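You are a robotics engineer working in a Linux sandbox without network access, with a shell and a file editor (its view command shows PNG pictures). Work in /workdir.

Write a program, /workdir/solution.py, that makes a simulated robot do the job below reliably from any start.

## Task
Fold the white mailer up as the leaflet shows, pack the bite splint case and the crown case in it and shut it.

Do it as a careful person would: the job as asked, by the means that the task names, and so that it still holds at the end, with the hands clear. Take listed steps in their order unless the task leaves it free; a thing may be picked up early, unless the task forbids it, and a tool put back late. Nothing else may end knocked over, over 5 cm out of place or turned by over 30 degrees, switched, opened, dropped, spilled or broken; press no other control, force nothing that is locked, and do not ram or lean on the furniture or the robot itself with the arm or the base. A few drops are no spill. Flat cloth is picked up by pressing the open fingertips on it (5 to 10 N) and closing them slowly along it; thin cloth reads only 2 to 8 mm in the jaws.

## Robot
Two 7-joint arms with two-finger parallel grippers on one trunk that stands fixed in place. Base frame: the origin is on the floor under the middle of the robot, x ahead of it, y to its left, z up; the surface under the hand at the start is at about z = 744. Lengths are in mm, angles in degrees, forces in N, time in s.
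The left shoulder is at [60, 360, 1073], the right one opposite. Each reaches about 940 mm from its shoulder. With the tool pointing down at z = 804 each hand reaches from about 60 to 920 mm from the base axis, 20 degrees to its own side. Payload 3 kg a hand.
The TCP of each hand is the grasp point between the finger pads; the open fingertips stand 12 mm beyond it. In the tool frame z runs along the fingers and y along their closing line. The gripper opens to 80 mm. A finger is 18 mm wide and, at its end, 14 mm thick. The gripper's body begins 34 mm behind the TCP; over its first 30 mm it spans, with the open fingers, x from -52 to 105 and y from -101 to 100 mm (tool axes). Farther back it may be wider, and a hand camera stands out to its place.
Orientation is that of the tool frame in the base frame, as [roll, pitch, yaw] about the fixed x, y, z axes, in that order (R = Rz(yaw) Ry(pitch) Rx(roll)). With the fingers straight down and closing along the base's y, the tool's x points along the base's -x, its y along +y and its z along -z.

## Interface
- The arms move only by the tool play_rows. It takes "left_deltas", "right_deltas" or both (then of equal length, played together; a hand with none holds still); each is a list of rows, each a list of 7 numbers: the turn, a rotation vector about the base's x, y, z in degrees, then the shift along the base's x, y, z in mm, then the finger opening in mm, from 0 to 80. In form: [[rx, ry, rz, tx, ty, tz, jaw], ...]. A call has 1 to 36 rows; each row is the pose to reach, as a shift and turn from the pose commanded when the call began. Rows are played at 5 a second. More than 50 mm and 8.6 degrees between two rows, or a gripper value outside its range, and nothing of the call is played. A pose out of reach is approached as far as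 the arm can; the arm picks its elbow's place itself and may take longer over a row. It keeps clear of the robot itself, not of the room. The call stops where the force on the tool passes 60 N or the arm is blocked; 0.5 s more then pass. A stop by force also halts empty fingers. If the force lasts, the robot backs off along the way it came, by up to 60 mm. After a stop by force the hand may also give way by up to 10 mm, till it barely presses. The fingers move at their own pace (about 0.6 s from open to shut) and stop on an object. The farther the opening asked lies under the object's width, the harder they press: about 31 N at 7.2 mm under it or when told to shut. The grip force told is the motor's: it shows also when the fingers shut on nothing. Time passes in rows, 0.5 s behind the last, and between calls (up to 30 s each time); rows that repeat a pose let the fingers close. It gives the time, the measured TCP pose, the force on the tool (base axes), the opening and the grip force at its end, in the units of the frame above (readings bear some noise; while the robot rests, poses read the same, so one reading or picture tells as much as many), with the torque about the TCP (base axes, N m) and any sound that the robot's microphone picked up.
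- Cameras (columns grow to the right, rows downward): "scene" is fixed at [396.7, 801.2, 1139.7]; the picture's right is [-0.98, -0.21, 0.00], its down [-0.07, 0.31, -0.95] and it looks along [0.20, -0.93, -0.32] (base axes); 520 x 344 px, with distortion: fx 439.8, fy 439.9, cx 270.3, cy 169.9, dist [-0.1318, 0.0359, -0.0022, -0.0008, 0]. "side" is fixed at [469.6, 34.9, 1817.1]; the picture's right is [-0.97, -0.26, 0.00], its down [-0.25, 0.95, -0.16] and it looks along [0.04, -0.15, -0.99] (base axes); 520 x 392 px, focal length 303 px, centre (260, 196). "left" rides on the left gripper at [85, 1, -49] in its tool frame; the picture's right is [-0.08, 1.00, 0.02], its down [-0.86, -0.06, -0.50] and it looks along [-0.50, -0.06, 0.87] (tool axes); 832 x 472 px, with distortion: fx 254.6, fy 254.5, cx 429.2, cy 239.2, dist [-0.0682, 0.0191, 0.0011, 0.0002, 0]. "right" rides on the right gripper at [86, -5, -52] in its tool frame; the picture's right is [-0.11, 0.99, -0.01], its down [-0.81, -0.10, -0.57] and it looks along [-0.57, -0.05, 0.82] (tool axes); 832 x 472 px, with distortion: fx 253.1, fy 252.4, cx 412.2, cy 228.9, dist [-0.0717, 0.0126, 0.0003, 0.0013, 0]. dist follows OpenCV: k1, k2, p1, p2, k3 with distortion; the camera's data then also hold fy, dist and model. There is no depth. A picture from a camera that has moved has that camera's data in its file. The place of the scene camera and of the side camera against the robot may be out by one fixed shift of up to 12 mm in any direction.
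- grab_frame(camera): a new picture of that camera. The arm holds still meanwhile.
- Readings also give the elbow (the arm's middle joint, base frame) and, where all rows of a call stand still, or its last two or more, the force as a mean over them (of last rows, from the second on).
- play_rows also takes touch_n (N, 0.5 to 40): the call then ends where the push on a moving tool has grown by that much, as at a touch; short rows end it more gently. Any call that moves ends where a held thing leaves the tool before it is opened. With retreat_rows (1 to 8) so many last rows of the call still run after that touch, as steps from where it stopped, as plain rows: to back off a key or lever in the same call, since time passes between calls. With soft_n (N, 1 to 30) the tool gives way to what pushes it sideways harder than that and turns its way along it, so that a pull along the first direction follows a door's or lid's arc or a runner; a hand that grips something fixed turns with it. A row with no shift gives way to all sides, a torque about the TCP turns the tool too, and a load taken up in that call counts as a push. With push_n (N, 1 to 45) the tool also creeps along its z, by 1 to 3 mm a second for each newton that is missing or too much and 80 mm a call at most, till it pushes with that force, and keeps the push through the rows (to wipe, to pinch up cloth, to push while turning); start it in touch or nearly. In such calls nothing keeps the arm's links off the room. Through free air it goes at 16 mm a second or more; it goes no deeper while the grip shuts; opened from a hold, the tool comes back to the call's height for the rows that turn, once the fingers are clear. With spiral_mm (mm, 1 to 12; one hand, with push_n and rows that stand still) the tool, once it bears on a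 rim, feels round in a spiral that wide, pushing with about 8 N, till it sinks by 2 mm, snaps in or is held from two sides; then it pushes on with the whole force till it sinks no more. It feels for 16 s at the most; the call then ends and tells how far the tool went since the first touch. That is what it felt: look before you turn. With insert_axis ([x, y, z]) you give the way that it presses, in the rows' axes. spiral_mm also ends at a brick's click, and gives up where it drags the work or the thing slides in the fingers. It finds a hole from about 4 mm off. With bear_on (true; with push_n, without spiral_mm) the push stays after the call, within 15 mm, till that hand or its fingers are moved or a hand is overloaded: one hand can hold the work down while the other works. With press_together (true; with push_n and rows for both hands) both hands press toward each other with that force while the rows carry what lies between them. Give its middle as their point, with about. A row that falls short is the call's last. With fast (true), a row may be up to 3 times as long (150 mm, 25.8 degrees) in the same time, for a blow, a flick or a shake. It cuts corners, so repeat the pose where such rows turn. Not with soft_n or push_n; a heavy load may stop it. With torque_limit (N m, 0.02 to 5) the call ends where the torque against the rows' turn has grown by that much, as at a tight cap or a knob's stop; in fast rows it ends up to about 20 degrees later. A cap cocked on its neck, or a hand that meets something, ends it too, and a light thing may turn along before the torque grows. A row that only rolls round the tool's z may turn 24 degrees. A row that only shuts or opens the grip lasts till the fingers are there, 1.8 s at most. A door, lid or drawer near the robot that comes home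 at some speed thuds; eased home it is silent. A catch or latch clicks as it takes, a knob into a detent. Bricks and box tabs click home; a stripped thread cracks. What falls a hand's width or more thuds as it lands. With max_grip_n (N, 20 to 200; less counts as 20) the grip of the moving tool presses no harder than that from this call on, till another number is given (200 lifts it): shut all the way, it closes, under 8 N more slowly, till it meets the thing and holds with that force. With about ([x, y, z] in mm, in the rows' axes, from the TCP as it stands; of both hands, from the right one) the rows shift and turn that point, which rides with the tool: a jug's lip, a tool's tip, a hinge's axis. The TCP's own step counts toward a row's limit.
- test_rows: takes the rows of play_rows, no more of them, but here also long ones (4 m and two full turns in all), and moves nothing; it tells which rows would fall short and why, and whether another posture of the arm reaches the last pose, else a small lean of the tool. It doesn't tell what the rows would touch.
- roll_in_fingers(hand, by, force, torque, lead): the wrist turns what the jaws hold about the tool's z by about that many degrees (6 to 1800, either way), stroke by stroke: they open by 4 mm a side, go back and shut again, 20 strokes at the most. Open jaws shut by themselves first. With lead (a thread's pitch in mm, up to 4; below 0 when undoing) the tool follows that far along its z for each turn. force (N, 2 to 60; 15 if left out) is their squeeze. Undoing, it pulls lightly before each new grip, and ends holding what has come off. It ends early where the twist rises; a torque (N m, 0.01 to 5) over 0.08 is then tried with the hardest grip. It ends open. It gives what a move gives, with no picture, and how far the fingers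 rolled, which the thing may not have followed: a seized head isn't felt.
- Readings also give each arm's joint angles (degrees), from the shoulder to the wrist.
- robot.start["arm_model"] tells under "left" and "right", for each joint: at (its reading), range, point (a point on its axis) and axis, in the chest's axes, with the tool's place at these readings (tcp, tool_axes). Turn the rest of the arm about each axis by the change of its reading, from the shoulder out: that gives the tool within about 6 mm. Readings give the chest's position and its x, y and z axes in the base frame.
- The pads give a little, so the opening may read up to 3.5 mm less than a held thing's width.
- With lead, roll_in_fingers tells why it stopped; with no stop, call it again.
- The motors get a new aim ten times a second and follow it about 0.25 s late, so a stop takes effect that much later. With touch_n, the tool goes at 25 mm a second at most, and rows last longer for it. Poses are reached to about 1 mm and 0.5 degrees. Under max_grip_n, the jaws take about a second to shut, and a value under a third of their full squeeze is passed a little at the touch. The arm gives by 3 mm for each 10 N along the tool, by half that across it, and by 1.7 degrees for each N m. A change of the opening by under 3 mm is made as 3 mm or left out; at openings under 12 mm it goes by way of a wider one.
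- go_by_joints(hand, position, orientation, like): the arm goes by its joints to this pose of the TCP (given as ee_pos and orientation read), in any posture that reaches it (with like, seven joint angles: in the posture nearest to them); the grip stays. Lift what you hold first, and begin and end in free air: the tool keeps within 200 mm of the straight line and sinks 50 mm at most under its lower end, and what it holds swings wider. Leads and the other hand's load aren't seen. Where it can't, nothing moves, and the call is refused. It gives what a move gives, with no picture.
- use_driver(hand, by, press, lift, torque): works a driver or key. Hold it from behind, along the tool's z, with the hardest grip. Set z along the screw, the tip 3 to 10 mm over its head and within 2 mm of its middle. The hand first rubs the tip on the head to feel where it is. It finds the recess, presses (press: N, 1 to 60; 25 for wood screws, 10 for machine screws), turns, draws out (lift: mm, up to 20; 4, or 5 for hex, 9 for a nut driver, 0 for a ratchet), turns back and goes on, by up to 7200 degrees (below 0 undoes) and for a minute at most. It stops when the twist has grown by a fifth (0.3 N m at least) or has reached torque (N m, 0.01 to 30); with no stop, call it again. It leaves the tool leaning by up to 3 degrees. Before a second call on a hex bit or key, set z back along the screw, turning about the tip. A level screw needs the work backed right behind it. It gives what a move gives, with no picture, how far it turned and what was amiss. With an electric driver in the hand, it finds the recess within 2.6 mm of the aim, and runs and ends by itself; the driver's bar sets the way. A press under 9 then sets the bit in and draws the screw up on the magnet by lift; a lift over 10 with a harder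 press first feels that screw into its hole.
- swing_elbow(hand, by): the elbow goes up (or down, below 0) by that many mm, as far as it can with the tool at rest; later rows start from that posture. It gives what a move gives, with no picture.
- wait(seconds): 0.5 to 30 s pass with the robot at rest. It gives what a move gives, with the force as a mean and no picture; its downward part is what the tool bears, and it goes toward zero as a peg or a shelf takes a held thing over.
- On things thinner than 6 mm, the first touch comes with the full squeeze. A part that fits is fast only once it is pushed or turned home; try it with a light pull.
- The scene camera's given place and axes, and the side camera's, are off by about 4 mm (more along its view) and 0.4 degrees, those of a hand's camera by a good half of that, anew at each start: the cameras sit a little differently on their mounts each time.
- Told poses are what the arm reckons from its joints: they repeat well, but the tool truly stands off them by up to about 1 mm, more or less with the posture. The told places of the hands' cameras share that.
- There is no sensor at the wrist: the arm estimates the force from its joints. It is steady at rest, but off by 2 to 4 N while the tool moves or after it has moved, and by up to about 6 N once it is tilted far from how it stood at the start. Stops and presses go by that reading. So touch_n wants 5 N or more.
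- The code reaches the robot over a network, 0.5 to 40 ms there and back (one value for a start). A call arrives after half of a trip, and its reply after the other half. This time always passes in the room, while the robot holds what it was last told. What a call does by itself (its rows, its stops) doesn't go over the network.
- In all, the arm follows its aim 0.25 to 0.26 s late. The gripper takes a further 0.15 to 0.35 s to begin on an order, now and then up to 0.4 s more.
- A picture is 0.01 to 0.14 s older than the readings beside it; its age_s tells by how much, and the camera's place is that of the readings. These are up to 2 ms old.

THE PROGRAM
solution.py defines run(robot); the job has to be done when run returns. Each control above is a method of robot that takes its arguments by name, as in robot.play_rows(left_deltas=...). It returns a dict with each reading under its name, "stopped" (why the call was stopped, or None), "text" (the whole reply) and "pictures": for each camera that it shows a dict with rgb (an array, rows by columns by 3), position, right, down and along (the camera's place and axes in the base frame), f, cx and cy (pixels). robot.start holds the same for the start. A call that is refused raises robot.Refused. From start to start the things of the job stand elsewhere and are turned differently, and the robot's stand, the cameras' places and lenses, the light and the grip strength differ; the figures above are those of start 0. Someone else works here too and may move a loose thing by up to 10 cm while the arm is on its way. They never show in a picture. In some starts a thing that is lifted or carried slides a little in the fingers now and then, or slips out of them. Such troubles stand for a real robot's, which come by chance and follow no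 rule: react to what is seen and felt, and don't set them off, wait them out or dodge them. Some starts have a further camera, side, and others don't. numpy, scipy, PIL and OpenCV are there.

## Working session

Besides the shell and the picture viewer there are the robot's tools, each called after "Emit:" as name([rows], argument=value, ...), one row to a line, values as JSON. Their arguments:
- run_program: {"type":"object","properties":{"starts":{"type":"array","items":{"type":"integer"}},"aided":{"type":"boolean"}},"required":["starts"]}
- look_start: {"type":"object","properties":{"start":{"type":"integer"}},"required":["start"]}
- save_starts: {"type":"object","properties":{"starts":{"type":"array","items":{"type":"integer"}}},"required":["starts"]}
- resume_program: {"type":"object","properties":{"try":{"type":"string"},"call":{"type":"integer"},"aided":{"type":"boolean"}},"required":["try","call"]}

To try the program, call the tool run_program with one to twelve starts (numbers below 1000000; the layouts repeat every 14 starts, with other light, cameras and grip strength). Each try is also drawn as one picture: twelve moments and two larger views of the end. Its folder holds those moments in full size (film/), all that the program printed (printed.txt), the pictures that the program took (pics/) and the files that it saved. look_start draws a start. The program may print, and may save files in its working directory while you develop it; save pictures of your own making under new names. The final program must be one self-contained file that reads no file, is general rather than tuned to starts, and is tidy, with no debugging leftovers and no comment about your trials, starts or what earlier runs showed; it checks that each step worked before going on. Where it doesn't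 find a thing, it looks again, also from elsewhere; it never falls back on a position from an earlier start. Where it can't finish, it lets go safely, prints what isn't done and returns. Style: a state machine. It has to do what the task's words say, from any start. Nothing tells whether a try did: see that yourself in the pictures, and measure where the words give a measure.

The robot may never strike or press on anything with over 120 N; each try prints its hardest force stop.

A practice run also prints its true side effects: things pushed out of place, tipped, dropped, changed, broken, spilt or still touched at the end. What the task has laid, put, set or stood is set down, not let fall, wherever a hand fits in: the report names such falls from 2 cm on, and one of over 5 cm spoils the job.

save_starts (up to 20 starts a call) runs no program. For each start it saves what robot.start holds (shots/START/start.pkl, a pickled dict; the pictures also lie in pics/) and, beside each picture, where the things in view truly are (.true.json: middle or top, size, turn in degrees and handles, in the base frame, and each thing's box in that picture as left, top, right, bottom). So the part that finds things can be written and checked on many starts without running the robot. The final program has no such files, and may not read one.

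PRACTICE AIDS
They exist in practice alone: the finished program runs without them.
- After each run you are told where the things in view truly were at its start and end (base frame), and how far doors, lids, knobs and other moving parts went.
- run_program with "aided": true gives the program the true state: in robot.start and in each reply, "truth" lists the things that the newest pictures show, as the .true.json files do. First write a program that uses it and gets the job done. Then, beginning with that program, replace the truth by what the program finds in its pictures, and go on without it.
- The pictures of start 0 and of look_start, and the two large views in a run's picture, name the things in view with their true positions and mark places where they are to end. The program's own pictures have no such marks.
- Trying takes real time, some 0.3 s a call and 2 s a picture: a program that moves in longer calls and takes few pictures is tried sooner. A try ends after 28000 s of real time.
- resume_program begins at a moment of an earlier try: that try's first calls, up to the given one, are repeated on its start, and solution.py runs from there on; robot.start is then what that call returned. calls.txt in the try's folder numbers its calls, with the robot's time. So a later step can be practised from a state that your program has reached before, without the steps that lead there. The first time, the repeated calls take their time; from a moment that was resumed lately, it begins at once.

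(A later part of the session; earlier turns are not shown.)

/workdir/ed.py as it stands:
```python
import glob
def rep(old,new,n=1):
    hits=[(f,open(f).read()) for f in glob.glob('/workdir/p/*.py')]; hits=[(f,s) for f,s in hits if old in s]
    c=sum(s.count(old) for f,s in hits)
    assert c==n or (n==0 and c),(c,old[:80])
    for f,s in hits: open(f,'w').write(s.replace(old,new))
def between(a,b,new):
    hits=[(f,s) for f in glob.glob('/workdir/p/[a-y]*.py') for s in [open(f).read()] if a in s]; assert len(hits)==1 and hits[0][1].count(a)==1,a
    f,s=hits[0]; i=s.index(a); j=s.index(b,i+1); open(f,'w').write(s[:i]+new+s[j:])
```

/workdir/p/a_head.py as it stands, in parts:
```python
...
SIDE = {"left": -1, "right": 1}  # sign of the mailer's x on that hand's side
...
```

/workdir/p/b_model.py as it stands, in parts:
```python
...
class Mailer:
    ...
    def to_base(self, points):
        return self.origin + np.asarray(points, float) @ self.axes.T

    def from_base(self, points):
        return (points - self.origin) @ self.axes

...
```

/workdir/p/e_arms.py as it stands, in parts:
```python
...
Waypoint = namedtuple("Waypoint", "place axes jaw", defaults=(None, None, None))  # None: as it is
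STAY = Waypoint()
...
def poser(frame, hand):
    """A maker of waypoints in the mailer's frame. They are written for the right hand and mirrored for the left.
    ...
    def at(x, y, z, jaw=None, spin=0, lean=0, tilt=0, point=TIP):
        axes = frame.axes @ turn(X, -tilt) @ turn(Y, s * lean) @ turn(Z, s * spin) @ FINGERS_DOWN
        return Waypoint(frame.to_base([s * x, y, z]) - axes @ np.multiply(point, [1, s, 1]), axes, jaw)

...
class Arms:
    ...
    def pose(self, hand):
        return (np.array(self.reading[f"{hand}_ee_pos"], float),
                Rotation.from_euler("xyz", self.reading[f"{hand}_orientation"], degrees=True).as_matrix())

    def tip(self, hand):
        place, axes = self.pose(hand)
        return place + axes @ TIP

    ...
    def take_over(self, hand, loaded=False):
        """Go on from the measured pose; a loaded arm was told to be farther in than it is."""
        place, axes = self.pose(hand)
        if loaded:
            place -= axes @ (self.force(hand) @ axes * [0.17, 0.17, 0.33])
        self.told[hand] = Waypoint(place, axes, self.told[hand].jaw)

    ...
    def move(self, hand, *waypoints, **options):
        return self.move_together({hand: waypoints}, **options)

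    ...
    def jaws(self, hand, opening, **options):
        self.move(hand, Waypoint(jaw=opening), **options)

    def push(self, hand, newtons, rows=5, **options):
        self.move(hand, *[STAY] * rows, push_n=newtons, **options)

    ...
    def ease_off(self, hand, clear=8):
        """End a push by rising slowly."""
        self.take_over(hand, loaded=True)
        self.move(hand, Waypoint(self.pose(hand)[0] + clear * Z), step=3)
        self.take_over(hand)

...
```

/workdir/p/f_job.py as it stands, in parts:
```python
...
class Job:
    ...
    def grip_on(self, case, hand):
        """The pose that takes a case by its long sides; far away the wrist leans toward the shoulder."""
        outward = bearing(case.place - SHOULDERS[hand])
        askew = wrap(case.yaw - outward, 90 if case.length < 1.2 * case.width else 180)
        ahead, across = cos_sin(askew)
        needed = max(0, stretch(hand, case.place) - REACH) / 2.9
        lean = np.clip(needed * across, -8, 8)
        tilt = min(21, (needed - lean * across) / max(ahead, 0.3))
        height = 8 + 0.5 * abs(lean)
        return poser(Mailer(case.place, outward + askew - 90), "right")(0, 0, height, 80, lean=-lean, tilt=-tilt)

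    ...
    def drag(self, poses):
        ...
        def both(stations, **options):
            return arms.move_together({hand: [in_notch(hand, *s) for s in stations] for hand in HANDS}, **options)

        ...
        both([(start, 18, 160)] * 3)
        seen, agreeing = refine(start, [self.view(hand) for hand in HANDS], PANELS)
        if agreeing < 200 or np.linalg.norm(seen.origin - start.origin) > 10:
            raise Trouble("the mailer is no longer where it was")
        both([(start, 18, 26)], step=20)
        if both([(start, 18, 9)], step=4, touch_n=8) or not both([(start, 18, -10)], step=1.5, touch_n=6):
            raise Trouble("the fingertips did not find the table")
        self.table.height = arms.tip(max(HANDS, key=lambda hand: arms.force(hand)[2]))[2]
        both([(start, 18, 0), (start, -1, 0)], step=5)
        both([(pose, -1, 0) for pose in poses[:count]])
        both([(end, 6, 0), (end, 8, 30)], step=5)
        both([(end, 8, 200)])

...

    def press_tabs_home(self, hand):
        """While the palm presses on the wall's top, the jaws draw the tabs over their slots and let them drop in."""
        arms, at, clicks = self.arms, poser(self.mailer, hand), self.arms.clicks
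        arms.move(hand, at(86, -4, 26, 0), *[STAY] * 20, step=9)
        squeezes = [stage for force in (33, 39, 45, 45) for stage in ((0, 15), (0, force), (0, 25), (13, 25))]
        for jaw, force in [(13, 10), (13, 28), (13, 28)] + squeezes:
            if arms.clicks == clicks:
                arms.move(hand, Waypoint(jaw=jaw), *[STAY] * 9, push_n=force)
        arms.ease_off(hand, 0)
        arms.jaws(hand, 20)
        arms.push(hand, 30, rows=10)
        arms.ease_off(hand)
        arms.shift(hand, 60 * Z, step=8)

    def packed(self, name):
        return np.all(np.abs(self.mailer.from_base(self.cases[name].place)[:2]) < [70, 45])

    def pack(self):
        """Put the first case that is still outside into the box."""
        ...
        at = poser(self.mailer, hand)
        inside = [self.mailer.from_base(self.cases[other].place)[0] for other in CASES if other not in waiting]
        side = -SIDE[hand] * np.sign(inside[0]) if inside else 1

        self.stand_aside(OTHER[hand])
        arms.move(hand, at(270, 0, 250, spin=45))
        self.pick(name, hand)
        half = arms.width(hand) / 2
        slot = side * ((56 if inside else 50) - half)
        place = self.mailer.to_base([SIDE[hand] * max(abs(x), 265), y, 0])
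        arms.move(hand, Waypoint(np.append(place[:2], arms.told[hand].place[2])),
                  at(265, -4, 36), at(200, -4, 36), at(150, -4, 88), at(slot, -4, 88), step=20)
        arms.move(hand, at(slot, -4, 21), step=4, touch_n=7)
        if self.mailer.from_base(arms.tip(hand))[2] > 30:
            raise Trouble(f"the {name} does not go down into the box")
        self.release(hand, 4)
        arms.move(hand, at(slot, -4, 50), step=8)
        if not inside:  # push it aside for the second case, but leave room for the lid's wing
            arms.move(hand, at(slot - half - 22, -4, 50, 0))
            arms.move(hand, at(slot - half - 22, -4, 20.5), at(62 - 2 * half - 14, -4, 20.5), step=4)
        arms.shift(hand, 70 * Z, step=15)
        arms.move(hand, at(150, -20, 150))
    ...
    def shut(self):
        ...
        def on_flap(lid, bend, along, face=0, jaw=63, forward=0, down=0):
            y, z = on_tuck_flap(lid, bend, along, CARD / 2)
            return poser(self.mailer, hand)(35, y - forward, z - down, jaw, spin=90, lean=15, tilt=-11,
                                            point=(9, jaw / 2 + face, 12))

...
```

```bash
cd /workdir && ./lg 1
```

```text
#### 053_start0
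 [R1 225] .6
   squeeze 90.4 58.1 121.4 tab 81.87,5.10 tip -83.7,-3.4,26.7 F 5,-3,1 9.0 @0.7,1.4,0.2 y0.2 0
   push 89.9 69.6 108.4 tab 79.64,3.96 tip -84.1,-2.5,21.9 F -2,-11,27 13.0 @0.7,1.4,0.2 y0.2 0
   lean1 89.9 69.7 108.3 tab 79.63,3.95 tip -84.5,-2.3,21.9 F -4,-13,34 13.5 @0.7,1.4,0.2 y0.2 0
   lean1 89.9 69.7 108.4 tab 79.74,3.94 tip -84.8,-2.2,22.1 F -3,-11,33 14.0 @0.7,1.4,0.2 y0.2 0
   lean1 89.9 69.6 108.5 tab 79.75,3.95 tip -85.1,-2.1,22.2 F -1,-12,34 14.2 @0.7,1.4,0.2 y0.2 0
   lean1 89.9 69.6 108.7 tab 79.97,3.95 tip -85.3,-2.0,22.2 F -1,-12,33 14.5 @0.7,1.4,0.2 y0.2 0
   lean1 89.9 69.5 109.0 tab 80.19,3.95 tip -85.7,-1.9,22.3 F 2,-11,32 15.0 @0.7,1.4,0.2 y0.2 0
   lean1 89.9 69.3 109.6 tab 80.64,3.96 tip -86.2,-2.1,22.3 F 3,-11,33 15.0 @0.7,1.4,0.2 y0.2 0
   lean1 89.9 70.6 109.5 tab 81.91,3.80 tip -86.9,-2.0,22.2 F 4,-11,33 14.8 @0.7,1.4,0.2 y0.2 0
   lean1 89.9 70.9 109.2 tab 81.89,3.77 tip -87.1,-1.9,22.3 F 5,-9,32 15.0 @0.7,1.4,0.2 y0.2 0
   lean-2 89.9 70.9 109.1 tab 81.78,3.77 tip -86.1,-1.7,22.1 F 5,-10,33 13.5 @0.7,1.4,0.2 y0.2 0
   lean-2 89.8 71.1 107.9 tab 80.68,3.77 tip -84.6,-1.4,22.0 F 3,-9,33 13.0 @0.7,1.4,0.2 y0.2 0
   lean-2 89.7 71.9 107.2 tab 80.76,3.69 tip -83.7,-1.5,21.8 F 2,-9,32 13.0 @0.7,1.4,0.2 y0.2 0
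   lean-2 89.7 72.2 106.9 tab 80.75,3.66 tip -81.9,-1.5,21.5 F 2,-9,34 13.2 @0.7,1.4,0.2 y0.2 0
END t576 Lt=72 Li=107 bite  343,-124,10 y44 crown -283,109,9 y-13
```

```bash
cd /workdir && cat > e9.py <<'E'
from ed import *
between('''        squeezes = [stage for force''','''    def packed(self, name):''','''        tries = [stage for force in (28, 34, 40, 45, 45) for stage in ((0, force), (13, force), (13, 45), (13, force))]
        for jaw, force in [(13, 10), (13, 28)] + tries:
            if arms.clicks == clicks:
                arms.move(hand, Waypoint(jaw=jaw), *[STAY] * 11, push_n=force)
        arms.ease_off(hand, 0)
        arms.jaws(hand, 50)
        if arms.clicks > clicks:
            arms.push(hand, 35, rows=15)
        arms.ease_off(hand)
        arms.move(hand, at(90, -4, 100, 70), step=6)

''')
between('''        slot = side * ((56 if inside else 50) - half)''','''        place = self.mailer.to_base([SIDE[hand] * max''','''        slot, depth = side * (50 - half), 26 if inside else 21  # a finger has to stay above the first case
''')
rep("arms.move(hand, at(slot, -4, 21), step=4, touch_n=7)","arms.move(hand, at(slot, -4, depth), step=4, touch_n=7)")
rep("self.mailer.from_base(arms.tip(hand))[2] > 30:","self.mailer.from_base(arms.tip(hand))[2] > 31:")
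rep("height = 8 + 0.5 * abs(lean)","height = 9 + 0.4 * abs(lean)")
E
python3 e9.py && ./mk
```

```text
(no output)
```

Emit:
run_program(starts=[0,1,2,4], aided=true)

```text
start 0: the program ran to its end; ended at 979 s after 441 calls; force stops 0; side effects: none; picture: runs/054_start0/film.png
truly, at the start (base frame, mm): white mailer middle [651.0, -110.0, 746.0], turned -149.0 degrees; bite splint case middle [441.0, -341.0, 754.0], turned 135.0 degrees; white mailer inside top [653.0, -113.0, 747.0], turned -149.0 degrees; crown case middle [644.0, 259.0, 753.0], turned 161.0 degrees; white mailer right lid wing middle [655.0, -312.0, 746.0], turned to 0.0 degrees (shut 90.0, open 0.0); white mailer right back ear middle [601.0, -241.0, 746.0], turned to 0.0 degrees (shut 90.0, open 0.0); white mailer front wall middle [605.0, -35.0, 746.0], turned to 0.0 degrees (shut 90.0, open 0.0); white mailer right inner wall middle [489.0, -208.0, 746.0], turned to 0.0 degrees (shut 90.0, open 0.0); white mailer right wall top middle [518.0, -190.0, 746.0], turned to 0.0 degrees (shut 90.0, open 0.0); white mailer right outer wall middle [548.0, -172.0, 746.0], turned to -0.0 degrees (shut 90.0, open 0.0); white mailer right front ear middle [512.0, -93.0, 746.0], turned to -0.0 degrees (shut 90.0, open 0.0); white mailer left front ear middle [700.0, 21.0, 746.0], turned to -0.0 degrees (shut 90.0, open 0.0); white mailer lid middle [741.0, -259.0, 746.0], turned to -0.0 degrees (shut 90.0, open 0.0); white mailer tuck flap middle [784.0, -330.0, 746.0], turned to -0.0 degrees (shut 90.0, open 0.0); white mailer back wall middle [696.0, -186.0, 746.0], turned to -0.0 degrees (shut 90.0, open 0.0); white mailer left outer wall middle [753.0, -48.0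, 746.0], turned to -0.0 degrees (shut 90.0, open 0.0)
truly, at the end (base frame, mm): white mailer middle [564.0, -1.0, 746.0], turned -92.0 degrees; bite splint case middle [561.0, -38.0, 757.0], turned 178.0 degrees; crown case middle [560.0, 24.0, 756.0], turned 178.0 degrees; white mailer left wall top middle [566.0, 84.0, 809.0], turned to 88.8 degrees (shut 90.0, open 0.0); white mailer right wall top middle [561.0, -86.0, 809.0], turned to 85.9 degrees (shut 90.0, open 0.0); white mailer left front ear middle [535.0, 85.0, 776.0], turned to 89.5 degrees (shut 90.0, open 0.0); white mailer right front ear middle [530.0, -85.0, 776.0], turned to 89.5 degrees (shut 90.0, open 0.0); white mailer left lid wing middle [567.0, 76.0, 783.0], turned to 90.6 degrees (shut 90.0, open 0.0); white mailer left outer wall middle [566.0, 88.0, 777.0], turned to 89.6 degrees (shut 90.0, open 0.0); white mailer right outer wall middle [561.0, -89.0, 777.0], turned to 89.6 degrees (shut 90.0, open 0.0); white mailer right lid wing middle [563.0, -76.0, 783.0], turned to 95.3 degrees (shut 90.0, open 0.0); white mailer left inner wall middle [566.0, 80.0, 778.0], turned to 90.5 degrees (shut 90.0, open 0.0); white mailer right inner wall middle [561.0, -82.0, 778.0], turned to 93.4 degrees (shut 90.0, open 0.0); white mailer left back ear middle [597.0, 83.0, 775.0], turned to 89.5 degrees (shut 90.0, open 0.0); white mailer right back ear middle [592.0, -87.0, 775.0], turned to 89.5 degrees (shut 90.0, open 0.0); white mailer lid middle [564.0, -1.0, 806.0], turned to 91.5 degrees (shut 90.0, open 0.0)
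truly, parts that move: white mailer right lid wing turns from 90 (shut) to 0 (open) degrees: 0 at the start, 0 to 160.5 on the way, 95.3 at the end; white mailer right back ear turns from 90 (shut) to 0 (open) degrees: 0 at the start, 0 to 158.4 on the way, 89.5 at the end; white mailer front wall turns from 90 (shut) to 0 (open) degrees: 0 at the start, 0 to 92.4 on the way, 89.4 at the end; white mailer right inner wall turns from 90 (shut) to 0 (open) degrees: 0 at the start, 0 to 138.1 on the way, 93.4 at the end; white mailer right wall top turns from 90 (shut) to 0 (open) degrees: 0 at the start, -0.4 to 89.6 on the way, 85.9 at the end; white mailer right outer wall turns from 90 (shut) to 0 (open) degrees: -0 at the start, -1.7 to 90.5 on the way, 89.6 at the end; white mailer right front ear turns from 90 (shut) to 0 (open) degrees: -0 at the start, -0 to 157.2 on the way, 89.5 at the end; white mailer left front ear turns from 90 (shut) to 0 (open) degrees: -0 at the start, -0 to 159.1 on the way, 89.5 at the end

start 1: the program ran to its end; ended at 1157 s after 517 calls; force stops 7, the hardest at 91 N; side effects: none; picture: runs/054_start1/film.png
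truly, at the start (base frame, mm): white mailer middle [748.0, 207.0, 740.0], turned 61.0 degrees; bite splint case middle [794.0, -170.0, 750.0], turned -13.0 degrees; white mailer inside top [745.0, 209.0, 742.0], turned 61.0 degrees; crown case middle [567.0, 441.0, 748.0], turned -112.0 degrees; white mailer tuck flap middle [524.0, 333.0, 740.0], turned to -0.0 degrees (shut 90.0, open 0.0); white mailer left inner wall middle [655.0, 42.0, 740.0], turned to 0.0 degrees (shut 90.0, open 0.0); white mailer right lid wing middle [645.0, 380.0, 740.0], turned to 0.0 degrees (shut 90.0, open 0.0); white mailer left wall top middle [672.0, 72.0, 740.0], turned to 0.0 degrees (shut 90.0, open 0.0); white mailer lid middle [596.0, 292.0, 740.0], turned to -0.0 degrees (shut 90.0, open 0.0); white mailer left outer wall middle [689.0, 102.0, 740.0], turned to -0.0 degrees (shut 90.0, open 0.0); white mailer left front ear middle [770.0, 68.0, 740.0], turned to -0.0 degrees (shut 90.0, open 0.0); white mailer left lid wing middle [547.0, 205.0, 740.0], turned to 0.0 degrees (shut 90.0, open 0.0); white mailer left back ear middle [619.0, 153.0, 740.0], turned to 0.0 degrees (shut 90.0, open 0.0); white mailer right back ear middle [727.0, 345.0, 740.0], turned to 0.0 degrees (shut 90.0, open 0.0); white mailer back wall middle [671.0, 250.0, 740.0], turned to -0.0 degrees (shut 90.0, open 0.0)
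truly, at the end (base frame, mm): white mailer middle [558.0, 8.0, 740.0], turned -86.0 degrees; bite splint case middle [558.0, -29.0, 753.0], turned 3.0 degrees; white mailer inside top [562.0, 8.0, 742.0], turned -86.0 degrees; crown case middle [554.0, 35.0, 751.0], turned -86.0 degrees; white mailer right wall top middle [564.0, -77.0, 803.0], turned to 93.6 degrees (shut 90.0, open 0.0); white mailer left wall top middle [551.0, 93.0, 803.0], turned to 89.1 degrees (shut 90.0, open 0.0); white mailer right front ear middle [533.0, -79.0, 771.0], turned to 90.0 degrees (shut 90.0, open 0.0); white mailer left front ear middle [520.0, 90.0, 771.0], turned to 89.5 degrees (shut 90.0, open 0.0); white mailer right lid wing middle [565.0, -67.0, 779.0], turned to 95.0 degrees (shut 90.0, open 0.0); white mailer right outer wall middle [564.0, -80.0, 772.0], turned to 89.6 degrees (shut 90.0, open 0.0); white mailer left lid wing middle [554.0, 83.0, 779.0], turned to 93.7 degrees (shut 90.0, open 0.0); white mailer left outer wall middle [551.0, 96.0, 772.0], turned to 89.6 degrees (shut 90.0, open 0.0); white mailer right inner wall middle [564.0, -73.0, 772.0], turned to 85.7 degrees (shut 90.0, open 0.0); white mailer left inner wall middle [552.0, 89.0, 773.0], turned to 90.3 degrees (shut 90.0, open 0.0); white mailer right back ear middle [595.0, -74.0, 771.0], turned to 90.0 degrees (shut 90.0, open 0.0); white mailer left back ear middle [583.0, 95.0, 771.0], turned to 89.5 degrees (shut 90.0, open 0.0)
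truly, parts that move: white mailer tuck flap turns from 90 (shut) to 0 (open) degrees: -0 at the start, -0.1 to 117.1 on the way, 88.1 at the end; white mailer left inner wall turns from 90 (shut) to 0 (open) degrees: 0 at the start, -0.3 to 137.4 on the way, 90.3 at the end; white mailer right lid wing turns from 90 (shut) to 0 (open) degrees: 0 at the start, -0.2 to 159.9 on the way, 95 at the end; white mailer left wall top turns from 90 (shut) to 0 (open) degrees: 0 at the start, -0.4 to 90.4 on the way, 89.1 at the end; white mailer lid turns from 90 (shut) to 0 (open) degrees: -0 at the start, -2.2 to 91.5 on the way, 91.4 at the end; white mailer left outer wall turns from 90 (shut) to 0 (open) degrees: -0 at the start, -1.1 to 90.6 on the way, 89.6 at the end; white mailer left front ear turns from 90 (shut) to 0 (open) degrees: -0 at the start, -1 to 157.5 on the way, 89.5 at the end; white mailer left lid wing turns from 90 (shut) to 0 (open) degrees: 0 at the start, 0 to 157.9 on the way, 93.7 at the end

start 2: the program ran to its end; ended at 969 s after 443 calls; force stops 2, the hardest at 79 N; side effects: none; picture: runs/054_start2/film.png
truly, at the start (base frame, mm): white mailer middle [590.0, -103.0, 739.0], turned -119.0 degrees; bite splint case middle [600.0, -359.0, 747.0], turned 145.0 degrees; white mailer inside top [594.0, -105.0, 740.0], turned -119.0 degrees; crown case middle [640.0, 294.0, 746.0], turned 180.0 degrees; white mailer right back ear middle [611.0, -241.0, 739.0], turned to 0.0 degrees (shut 90.0, open 0.0); white mailer right inner wall middle [497.0, -268.0, 739.0], turned to 0.0 degrees (shut 90.0, open 0.0); white mailer right wall top middle [514.0, -238.0, 739.0], turned to 0.0 degrees (shut 90.0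, open 0.0); white mailer right lid wing middle [693.0, -276.0, 739.0], turned to 0.0 degrees (shut 90.0, open 0.0); white mailer right outer wall middle [531.0, -207.0, 739.0], turned to -0.0 degrees (shut 90.0, open 0.0); white mailer back wall middle [667.0, -146.0, 739.0], turned to -0.0 degrees (shut 90.0, open 0.0); white mailer right front ear middle [461.0, -156.0, 739.0], turned to -0.0 degrees (shut 90.0, open 0.0); white mailer lid middle [742.0, -189.0, 739.0], turned to -0.0 degrees (shut 90.0, open 0.0); white mailer left front ear middle [569.0, 35.0, 739.0], turned to -0.0 degrees (shut 90.0, open 0.0); white mailer tuck flap middle [814.0, -229.0, 739.0], turned to -0.0 degrees (shut 90.0, open 0.0); white mailer left inner wall middle [683.0, 62.0, 739.0], turned to 0.0 degrees (shut 90.0, open 0.0); white mailer left wall top middle [666.0, 32.0, 739.0], turned to 0.0 degrees (shut 90.0, open 0.0)
truly, at the end (base frame, mm): white mailer middle [560.0, 3.0, 739.0], turned -89.0 degrees; bite splint case middle [559.0, -34.0, 750.0], turned 180.0 degrees; white mailer inside top [564.0, 3.0, 740.0], turned -89.0 degrees; crown case middle [557.0, 27.0, 749.0], turned -179.0 degrees; white mailer left wall top middle [558.0, 88.0, 802.0], turned to 89.4 degrees (shut 90.0, open 0.0); white mailer right wall top middle [562.0, -82.0, 802.0], turned to 88.6 degrees (shut 90.0, open 0.0); white mailer left front ear middle [526.0, 87.0, 769.0], turned to 89.5 degrees (shut 90.0, open 0.0); white mailer right front ear middle [530.0, -83.0, 769.0], turned to 89.9 degrees (shut 90.0, open 0.0); white mailer left outer wall middle [558.0, 91.0, 770.0], turned to 89.6 degrees (shut 90.0, open 0.0); white mailer right outer wall middle [562.0, -86.0, 770.0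], turned to 89.6 degrees (shut 90.0, open 0.0); white mailer left lid wing middle [560.0, 78.0, 776.0], turned to 96.0 degrees (shut 90.0, open 0.0); white mailer right lid wing middle [563.0, -72.0, 776.0], turned to 96.0 degrees (shut 90.0, open 0.0); white mailer left inner wall middle [558.0, 84.0, 771.0], turned to 90.0 degrees (shut 90.0, open 0.0); white mailer right inner wall middle [562.0, -78.0, 771.0], turned to 90.7 degrees (shut 90.0, open 0.0); white mailer left back ear middle [589.0, 89.0, 768.0], turned to 89.5 degrees (shut 90.0, open 0.0); white mailer right back ear middle [593.0, -81.0, 768.0], turned to 90.0 degrees (shut 90.0, open 0.0)
truly, parts that move: white mailer right back ear turns from 90 (shut) to 0 (open) degrees: 0 at the start, 0 to 159.8 on the way, 90 at the end; white mailer right inner wall turns from 90 (shut) to 0 (open) degrees: 0 at the start, 0 to 138.2 on the way, 90.7 at the end; white mailer right wall top turns from 90 (shut) to 0 (open) degrees: 0 at the start, -0.4 to 90.6 on the way, 88.6 at the end; white mailer right lid wing turns from 90 (shut) to 0 (open) degrees: 0 at the start, 0 to 161.8 on the way, 96 at the end; white mailer right outer wall turns from 90 (shut) to 0 (open) degrees: -0 at the start, -1.6 to 90.5 on the way, 89.6 at the end; white mailer back wall turns from 90 (shut) to 0 (open) degrees: -0 at the start, -0.1 to 90.8 on the way, 90.8 at the end; white mailer right front ear turns from 90 (shut) to 0 (open) degrees: -0 at the start, -0 to 157.9 on the way, 89.9 at the end; white mailer lid turns from 90 (shut) to 0 (open) degrees: -0 at the start, -1.9 to 91.5 on the way, 91.5 at the end

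start 4: the program ran to its end; ended at 1120 s after 508 calls; force stops 0; side effects: none; picture: runs/054_start4/film.png
truly, at the start (base frame, mm): white mailer middle [570.0, -102.0, 732.0], turned -109.0 degrees; bite splint case middle [614.0, 277.0, 741.0], turned 77.0 degrees; white mailer inside top [573.0, -103.0, 734.0], turned -109.0 degrees; crown case middle [672.0, -383.0, 740.0], turned 116.0 degrees; white mailer left inner wall middle [632.0, 77.0, 732.0], turned to 0.0 degrees (shut 90.0, open 0.0); white mailer left wall top middle [621.0, 44.0, 732.0], turned to 0.0 degrees (shut 90.0, open 0.0); white mailer left outer wall middle [609.0, 11.0, 732.0], turned to -0.0 degrees (shut 90.0, open 0.0); white mailer left front ear middle [524.0, 31.0, 732.0], turned to -0.0 degrees (shut 90.0, open 0.0); white mailer left back ear middle [688.0, -27.0, 732.0], turned to 0.0 degrees (shut 90.0, open 0.0); white mailer left lid wing middle [768.0, -65.0, 732.0], turned to 0.0 degrees (shut 90.0, open 0.0); white mailer front wall middle [487.0, -73.0, 732.0], turned to 0.0 degrees (shut 90.0, open 0.0); white mailer back wall middle [653.0, -131.0, 732.0], turned to -0.0 degrees (shut 90.0, open 0.0); white mailer lid middle [734.0, -160.0, 732.0], turned to -0.0 degrees (shut 90.0, open 0.0); mailer leaflet middle [987.0, -31.0, 864.0], turned -98.0 degrees
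truly, at the end (base frame, mm): white mailer middle [566.0, 26.0, 732.0], turned -92.0 degrees; bite splint case middle [567.0, 59.0, 744.0], turned -1.0 degrees; white mailer inside top [570.0, 26.0, 734.0], turned -92.0 degrees; crown case middle [563.0, 3.0, 743.0], turned 88.0 degrees; white mailer right wall top middle [562.0, -59.0, 796.0], turned to 86.1 degrees (shut 90.0, open 0.0); white mailer left wall top middle [569.0, 111.0, 796.0], turned to 87.6 degrees (shut 90.0, open 0.0); white mailer right front ear middle [531.0, -58.0, 763.0], turned to 89.5 degrees (shut 90.0, open 0.0); white mailer left front ear middle [537.0, 112.0, 763.0], turned to 89.5 degrees (shut 90.0, open 0.0); white mailer right outer wall middle [562.0, -62.0, 764.0], turned to 89.6 degrees (shut 90.0, open 0.0); white mailer right lid wing middle [564.0, -48.0, 770.0], turned to 95.9 degrees (shut 90.0, open 0.0); white mailer left outer wall middle [569.0, 115.0, 764.0], turned to 89.6 degrees (shut 90.0, open 0.0); white mailer left lid wing middle [570.0, 101.0, 770.0], turned to 95.8 degrees (shut 90.0, open 0.0); white mailer right inner wall middle [562.0, -55.0, 765.0], turned to 93.2 degrees (shut 90.0, open 0.0); white mailer left inner wall middle [569.0, 107.0, 765.0], turned to 91.7 degrees (shut 90.0, open 0.0); white mailer right back ear middle [593.0, -60.0, 762.0], turned to 89.5 degrees (shut 90.0, open 0.0); white mailer left back ear middle [600.0, 110.0, 762.0], turned to 89.5 degrees (shut 90.0, open 0.0)
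truly, parts that move: white mailer left inner wall turns from 90 (shut) to 0 (open) degrees: 0 at the start, 0 to 111.4 on the way, 91.7 at the end; white mailer left wall top turns from 90 (shut) to 0 (open) degrees: 0 at the start, 0 to 89.6 on the way, 87.6 at the end; white mailer left outer wall turns from 90 (shut) to 0 (open) degrees: -0 at the start, -0 to 90.5 on the way, 89.6 at the end; white mailer left front ear turns from 90 (shut) to 0 (open) degrees: -0 at the start, -0 to 158.9 on the way, 89.5 at the end; white mailer left back ear turns from 90 (shut) to 0 (open) degrees: 0 at the start, 0 to 160.1 on the way, 89.5 at the end; white mailer left lid wing turns from 90 (shut) to 0 (open) degrees: 0 at the start, 0 to 161.3 on the way, 95.8 at the end; white mailer front wall turns from 90 (shut) to 0 (open) degrees: 0 at the start, 0 to 92.4 on the way, 89.5 at the end; white mailer back wall turns from 90 (shut) to 0 (open) degrees: -0 at the start, -0 to 90.9 on the way, 90.9 at the end
```

```bash
cd /workdir && ./lg 4
```

```text
#### 054_start2
 [sv 0]
  plan 70 590,0,739 from 589,-105,739 -119 @-2.2,-0.1,-1.9 y0.5 {'bite ': '632,-384'} [sv 20]
  NOTE 34 drag:886 row 16 (right hand): limit at 60 N [sv 37] [cal 43] [ears 65] .13 .14 .15 .16 .17 [FW 140] .14 .7 .14 [BW 176] .9 .5/B=14 .5/B=22 .6/B=87 [R1 222] .6/B=87 cc242 .5/B=87 [R2 251] .13 .7/B=88
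  NOTE 268 roll_over:1146 row 8 (left hand): limit at 79 N cc280
  look 287 moved 2.9,1.0 0.0 L 690 @-3.4,-0.9,0.2 y0.1  [pack 289] .17
  case bite  None [pack 318] .18 [pack 341] .17 [wing 344] .15 [wing 364] .16 [wing 384] .17 [tuck 387] .18 [shut 411] .18/tuck=48 .9/tuck=48 [inspect 436] .17/lid=92
  shape lid shut [271, 1348, 2826] Lw=96 Rw=96
Done: the mailer is folded, holds both cases and is shut.
END t969 Lw=96 Rw=96 bite  37,-2,13 y-1 crown -24,-3,12 y-0
#### 054_start0
 [sv 0]
  plan 70 590,0,743 from 650,-108,743 -149 @-0.2,2.2,1.2 y0.1 {'crown': '664,288'} [sv 20] [sv 36] [cal 42] [ears 64] .12 .13 .14 .15 .17 [FW 141] .14 .7 .14 [BW 177] .9 .5/B=15 .5/B=22 .6/B=88 [R1 223] .6/B=88 cc247
  look 254 moved -2.5,1.4 -0.6 L 605 @3.8,0.5,0.3 y0.2 B=88 [R2 256] .13 .7 HL278 cc284
  look 291 moved 4.4,2.0 0.4 L 665 @-3.8,0.6,0.3 y-0.3  [pack 293] .16 [pack 316] .17 [pack 337] .16 [wing 342] .15 [wing 362] .16 [wing 384] .17 [tuck 387] .18 [shut 411] .18/tuck=47 .8/tuck=47 [inspect 434] .17/lid=92
  shape lid shut [172, 1142, 2648] Lw=91 Rw=95 Rt=86 Ri=93
Done: the mailer is folded, holds both cases and is shut.
END t979 Lw=91 Rw=95 Rt=86 Ri=93 bite  36,-1,13 y-0 crown -25,-4,12 y-0
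#### 054_start1
 [sv 0]
  plan 120 590,0,739 from 750,206,739 61 @-0.3,1.6,-0.5 y0.5 {'bite ': '808,-240'} [sv 20] [sv 37]
  NOTE 51 drag:886 row 9 (left hand): limit at 76 N
  NOTE 52 drag:886 row 3 (left hand): limit at 71 N
  NOTE 53 drag:886 row 3 (left hand): limit at 72 N
arrange: row 3 (left hand): limit at 72 N [sv 59]
  NOTE 73 drag:886 row 6 (left hand): limit at 81 N
  NOTE 74 drag:886 row 3 (left hand): limit at 73 N
  NOTE 75 drag:886 row 3 (left hand): limit at 71 N
arrange: row 3 (left hand): limit at 71 N [sv 81] [sv 97] [cal 103] [ears 127] .10 .11 .12 .13 .14 [FW 202] .14 .8 .14 [BW 238] .8 .4/B=15 .4/B=24 .6/lid=-2 [R1 284] .6 cc316
  NOTE 316 press_tabs_home:1167 row 3 (right hand): limit at 91 N
  look 325 moved 2.4,1.4 0.4 L 640 @-3.0,0.3,-1.1 y-0.6 Ri=86 [R2 327] .14 .7 cc354
  look 361 moved -4.6,1.2 0.0 L 685 @4.3,0.8,-1.1 y0.2 Rt=93 Ri=86 [pack 363] .17 [pack 386] .17
  case crown None [pack 415] .17 [wing 418] .15 [wing 438] .16 [wing 458] .17 [tuck 461] .18 [shut 485] .18/tuck=48 .8/tuck=48 [inspect 510] .18/lid=91
  shape lid shut [335, 1497, 2910] Lw=94 Rw=95 Rt=94 Ri=86
Done: the mailer is folded, holds both cases and is shut.
END t1156 Lw=94 Rw=95 Rt=94 Ri=86 bite  36,-2,13 y-1 crown -28,-1,11 y-0
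#### 054_start4
 [sv 0]
  plan 100 590,30,730 from 571,-100,730 -109 @2.7,-0.1,0.4 y0.5 {'bite ': '776,256'} [sv 20] [sv 36] [cal 42] [ears 64] .12 .13 .14 .16 .16 [FW 139] .13 .6 .13 [BW 175] .9 .5/B=15 .5/B=23 .6/B=84 [R1 221] .5/B=84 cc238 .4/B=84 [R2 247] .13 .6/B=86 .5/B=87
  shape right outer wall sprung [3999, 2530, 2904] B=87 Ri=75 cc309 .6 [pack 318] .16
  case crown None [pack 347] .16
  case crown None [pack 376] .16 [wing 381] .15 [wing 401] .15 [wing 421] .16 [tuck 424] .17 [shut 448] .17/tuck=48 .8/tuck=48
  NOTE 468 shut:1323 row 2 (left hand): the arm was blocked (hand on something outside)
  NOTE 469 shut:1323 row 2 (left hand): the arm was blocked (hand on something outside)
  NOTE 470 shut:1323 row 3 (left hand): the arm was blocked (arm near the other arm)
shut: row 3 (left hand): the arm was blocked (arm near the other arm) [shut 478] .14/lid=92
  look 487 moved 0.6,1.9 0.5 L 560 @-3.3,-0.2,-1.0 y-0.4 lid=92 tuck=88 Lw=96 Rw=96 Rt=86 Ri=93 [inspect 501] .16/lid=92
  shape lid shut [357, 1452, 3159] Lw=96 Rw=96 Li=92 Rt=86 Ri=93
Done: the mailer is folded, holds both cases and is shut.
END t1120 Lw=96 Rw=96 Li=92 Rt=86 Ri=93 bite  -33,-0,12 y1 crown 23,-2,11 y0
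```

```bash
cd /workdir && ./ts 48 53 054_start1 | grep -v NOTE; ./ts 71 73 054_start1| grep -v NOTE; ./ts 93 95 054_start1; echo; ./ts 266 271 054_start2 | grep -v NOTE; echo;  ./tr 463 471 054_start4 | grep -v NOTE | sed -E 's/ [LR][wti]=[0-9]+//g'; echo; ./ts 311 316 054_start1 | sed -E 's/\|l [^|]*//; s/press_tabs_home/pth/'| grep -v NOTE; ./ts 268 290 054_start4 | sed -E 's/\|l [^|]*//; s/press_tabs_home:[0-9]+//; s/@.*//; s/ L[ti]=[0-9]+//g; s/B=8. //'
```

```text
48 drag:882 |l -163.2,89.2,8.8 F -1,0,0 w0.0 |r 168.3,-83.4,8.7 F 1,0,-1 w0.0 |  @-1.8,0.2,-0.3 y0.1
49 drag:882 |l -162.9,88.3,-0.6 F -1,-0,-1 w0.0 |r 168.4,-83.7,-0.2 F 1,0,0 w0.0 |  @-1.8,0.2,-0.3 y0.1
50 drag:885 |l -147.2,72.6,-1.6 F -6,6,1 w0.0 |r 151.9,-67.6,1.1 F 8,-4,-2 w0.0 |  @0.2,-0.9,-0.3 y1.1
51 drag:886 |l -150.3,95.0,-2.3 F -7,-1,2 w8.0 |r 112.4,-111.0,1.5 F 1,0,-0 w0.0 |  @-21.0,-11.5,-1.3 y-12.9
52 drag:886 |l -149.8,100.3,-2.7 F -6,1,4 w0.0 |r 103.1,-119.5,2.5 F -2,2,0 w0.0 |  @-26.0,-12.5,-1.3 y-14.9
53 drag:886 |l -150.5,102.9,-3.7 F -5,1,3 w0.0 |r 92.9,-127.7,3.3 F 0,-1,2 w0.0 |  @-31.0,-15.4,-1.3 y-17.9
arrange: stopped in row 3 (left hand): the force on the tool passed its limit at 72 N
71 drag:882 |l -162.2,89.5,-0.4 F -1,0,0 w0.0 |r 167.9,-83.8,0.3 F -0,0,-0 w0.0 |  @-2.0,-1.0,-1.1 y0.1
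72 drag:885 |l -148.7,71.1,-0.7 F -14,5,4 w0.4 |r 149.6,-65.7,0.1 F 1,-2,1 w0.0 |  @-2.3,-0.0,-1.1 y1.1
73 drag:886 |l -151.1,74.3,-1.8 F -7,-3,2 w0.0 |r 155.6,-50.7,0.1 F 1,0,2 w0.0 |  @1.0,9.4,-0.1 y3.1
93 drag:882 |l -162.6,89.6,0.5 F -1,1,1 w0.0 |r 168.0,-83.7,0.6 F -2,1,2 w0.0 |  @-2.8,-1.3,-0.7 y0.0
94 drag:885 |l -146.2,70.8,0.3 F -9,5,2 w0.0 |r 151.6,-67.8,1.4 F 5,-4,2 w0.0 | RFe=2 @0.4,-1.3,-0.7 y0.0
95 drag:886 |l 9.3,223.6,1.4 F -1,7,0 w0.0 |r -23.8,-102.1,0.5 F -1,-4,2 w0.0 |  @-10.7,61.5,-0.7 y-71.0

266 lift_side_flap:1123 |l -84.6,-15.0,65.8 F -7,-6,24 w0.0 |r 234.1,-4.2,36.0 F -2,0,1 w0.0 | B=88 Rt=2 Ri=17 @-0.5,0.1,0.2 y0.1
267 roll_over:1145 |l -84.6,-15.0,65.8 F -6,-7,24 w0.0 |r 237.4,-3.6,9.1 F -2,-1,2 w0.0 | B=88 Rt=2 Ri=17 @-0.5,0.1,0.2 y0.1
268 roll_over:1146 |r 222.0,-3.0,18.0 F -0,-1,1 w0.0 | B=88 Ro=2 Rt=4 Ri=20 @-1.5,0.1,0.2 y0.1
269 roll_over:1146 |l -82.8,-14.8,66.3 F -5,-7,24 w0.0 | B=88 Ro=2 Rt=4 Ri=20 @-1.5,0.1,0.2 y0.1
270 roll_over:1146 |l -82.8,-14.5,66.3 F -5,-7,23 w0.0 |r 114.1,-4.0,75.1 F 0,-2,3 w59.6 | Ro=71 Rt=14 Ri=59 @-1.5,0.1,0.2 y0.1
271 roll_over:1146 |l -82.8,-14.5,66.3 F -5,-7,24 w0.0 |r 80.8,-3.5,68.1 F 2,1,3 w62.4 | Rt=16 Ri=59 @-1.5,0.1,0.2 y0.1

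  463 shut:1313 |l -27.4,-7.9,108.1 F 0,-4,5 w63.0 e271,1334 j23,10 |r 87.7,-78.0,62.7 F 5,-7,29 w79.0 e278,1331 j17,18 | lid=49 tuck=114 @-0.9,1.2,-1.0 y
  464 shut:1314 |l -27.0,-11.7,81.0 F -1,-3,9 w63.4 e270,1320 j20,13 |r 87.4,-77.7,62.6 F 4,-7,30 w79.0 e277,1330 j17,18 | lid=64 tuck=113 @-0.8,2.2,-1.0 y-1.4
  465 shut:1318 |l -27.8,-28.4,66.1 F -1,-0,5 w80.0 e267,1316 j20,14 |r 87.3,-77.6,62.6 F 4,-8,30 w79.0 e277,1330 j17,18 | lid=81 tuck=98 @-1.8,2.2,-1.0 y-0.4
  466 shut:1320 |l -25.1,-26.6,57.3 F -4,-6,13 w79.2 e262,1310 j21,13 |r 87.3,-77.6,62.6 F 4,-7,30 w79.0 e277,1330 j17,18 | lid=92 tuck=88 @-1.8,2.2,-1.0 y-0.4
  467 shut:1321 |l -25.0,-26.2,57.2 F -4,-5,12 w79.6 e262,1309 j21,13 |r 87.3,-77.4,62.6 F 4,-6,30 w79.2 e277,1330 j17,18 | lid=92 tuck=88 @-1.8,2.2,-1.0 y-0.4
  468 shut:1323 |l -25.3,-26.0,57.5 F -1,0,4 w80.0 e262,1310 j21,13 |r 87.3,-77.3,62.6 F 4,-7,30 w79.0 e277,1330 j17,18 | lid=92 tuck=88 @-1.8,2.2,-1.0 y-0.4
  469 shut:1323 |l -25.0,-26.8,57.6 F -1,-1,1 w80.0 e261,1310 j21,13 |r 87.3,-77.3,62.6 F 4,-7,30 w79.2 e277,1330 j17,18 | lid=92 tuck=88 @-1.8,2.2,-1.0 y-0.4
  470 shut:1323 |l -24.5,-25.7,60.1 F -0,-1,2 w80.0 e263,1311 j21,13 |r 87.3,-77.3,62.6 F 4,-7,31 w79.0 e277,1330 j17,18 | lid=92 tuck=88 @-1.8,2.2,-1.0 y-0.4
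shut: stopped in row 3 (left hand): the arm was blocked (arm near the other arm); the commanded pose is now the measured one
  471 withdraw:795 |l -24.4,-25.7,60.2 F -0,-1,2 w80.0 e263,1311 j21,13 |r 87.3,-77.3,62.6 F 4,-7,30 w79.0 e277,1330 j17,18 | lid=92 tuck=88 @-1.8,2.2,-1.0 y-0.

311 pth:1167 |r 84.6,-1.5,21.6 F 1,-9,43 w9.2 | Rt=70 Ri=110 @-0.7,0.7,-1.1 y-0.1
312 pth:1167 |r 84.4,-1.3,21.4 F -1,-11,40 w13.2 | Rt=73 Ri=106 @-0.7,0.7,-1.1 y-0.1
313 pth:1167 |r 84.3,-1.2,21.4 F 2,-12,47 w13.2 | Rt=73 Ri=106 @-0.7,0.7,-1.1 y-0.1
314 pth:1167 |r 84.3,-1.2,21.4 F 0,-9,40 w13.2 | Rt=73 Ri=106 @-0.7,0.7,-1.1 y-0.1
315 pth:1167 |r 84.4,-1.1,21.2 F 3,-11,47 w9.2 | Rt=74 Ri=106 @-0.7,0.7,-1.1 y-0.1
316 pth:1167 |r 83.7,0.2,19.4 F -2,-0,4 w18.8 | LBe=100 Rt=93 Ri=86 @-0.7,0.7,-1.1 y-0.1
268 roll_over:1156 |r 77.7,-3.5,29.4 F -1,-2,0 w24.6 | Rt=17 Ri=138 
269 roll_over:1156 |r 81.8,-3.6,28.1 F -5,0,2 w17.0 | Rt=35 Ri=131 
270  |r 85.7,-3.8,25.4 F -3,1,1 w8.8 | Rt=59 Ri=121 
271  |r 85.6,-3.5,22.7 F 1,-4,11 w13.2 | Rt=62 Ri=115 
272  |r 84.4,-3.2,21.9 F 3,-9,28 w12.8 | Rt=69 Ri=107 
273  |r 85.7,-3.3,21.7 F 4,-9,29 w10.2 | Rt=70 Ri=109 
274  |r 84.6,-3.2,21.8 F 3,-11,28 w13.2 | Rt=69 Ri=109 
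275  |r 84.1,-2.8,21.7 F 7,-19,46 w13.2 | Rt=70 Ri=109 
276  |r 84.5,-2.9,21.8 F 3,-11,28 w13.2 | Rt=69 Ri=109 
277  |r 85.4,-2.7,21.8 F 5,-11,33 w10.0 | Rt=70 Ri=109 
278  |r 84.4,-2.5,21.6 F 5,-12,34 w13.2 | Rt=69 Ri=109 
279  |r 84.2,-2.2,21.5 F 6,-15,45 w13.2 | Rt=70 Ri=109 
280  |r 84.4,-2.2,21.6 F 6,-11,36 w13.2 | Rt=69 Ri=109 
281  |r 85.2,-1.7,21.6 F 7,-12,38 w10.0 | Rt=69 Ri=110 
282  |r 84.9,-1.5,21.5 F 4,-10,38 w13.0 | Rt=69 Ri=109 
283  |r 84.8,-1.2,21.5 F 6,-13,47 w13.0 | Rt=70 Ri=109 
284  |r 84.8,-1.1,21.5 F 4,-10,40 w13.0 | Rt=69 Ri=109 
285  |r 85.3,-0.7,21.7 F 8,-10,47 w10.0 | Rt=69 Ri=110 
286  |r 84.8,-0.5,21.6 F 7,-12,45 w13.0 | Rt=70 Ri=109 
287  |r 84.8,-0.5,21.6 F 7,-12,45 w13.0 | Rt=70 Ri=109 
288  |r 84.8,-0.4,21.6 F 7,-12,45 w13.0 | Rt=70 Ri=109 
289  |r 85.2,0.2,21.7 F 7,-9,46 w10.0 | Rt=69 Ri=110 
290  |r 84.7,0.5,21.6 F 7,-10,45 w13.0 | Rt=70 Ri=109 
```

```bash
cd /workdir && cat > e10.py <<'E'
from ed import *
between('''    def press_tabs_home(self, hand):''','''        arms.jaws(hand, 50)
''','''    def press_tabs_home(self, hand):
        """The jaws guide the tabs to their slots while the palm presses on the wall's top.

        Where a steady push is not enough, a squeeze and release jogs the tabs in.
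        """
        arms, at, clicks = self.arms, poser(self.mailer, hand), self.arms.clicks
        for snug in (11.2, 10.6, 11.6):
            arms.move(hand, at(86, -4, 26, 0), *[STAY] * 20, step=9)
            arms.jaws(hand, 15)
            arms.jaws(hand, snug)
            for jaw, force in ((snug, 10), (snug, 30), (snug, 38), (snug, 28), (15, 28), (15, 38), (15, 45),
                               (0, 30), (15, 30), (0, 37), (15, 37), (0, 44), (15, 44)):
                if arms.clicks == clicks:
                    arms.move(hand, Waypoint(jaw=jaw), *[STAY] * 11, push_n=force)
            arms.ease_off(hand, 0)
            if arms.clicks > clicks:
                break
''')
rep('''        """End a push by rising slowly."""
        self.take_over(hand, loaded=True)
        self.move(hand, Waypoint(self.pose(hand)[0] + clear * Z), step=3)
''','''        """End a push by drawing back slowly."""
        place, axes = self.pose(hand)
        self.take_over(hand, loaded=True)
        self.move(hand, Waypoint(place - clear * axes[:, 2]), step=3)
''')
rep("poser(self.mailer, hand)(35, y - forward","poser(self.mailer, hand)(45, y - forward")
rep('''        both([(start, 18, 0), (start, -1, 0)], step=5)
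        both([(pose, -1, 0) for pose in poses[:count]])
        both([(end, 6, 0), (end, 8, 30)], step=5)
''','''        both([(start, 18, 0.9), (start, 0.5, 0.9)], step=5)
        both([(pose, 0.5, 0.9) for pose in poses[:count]])
        both([(end, 6, 0.9), (end, 8, 30)], step=5)
''')
E
python3 e10.py && ./mk && sed -i 's/max(abs(float(m\[5\])),abs(float(m\[6\])))<2.6/max(abs(float(m[5])),abs(float(m[6])))<(4.6 if " cc" in out[-8:] else 2.6)/; s/^    if l.startswith(.== arrange.) or/    if l.startswith(("Done","  plan","  shape lid shut")): continue\n&/' lg
```

```text
(no output)
```

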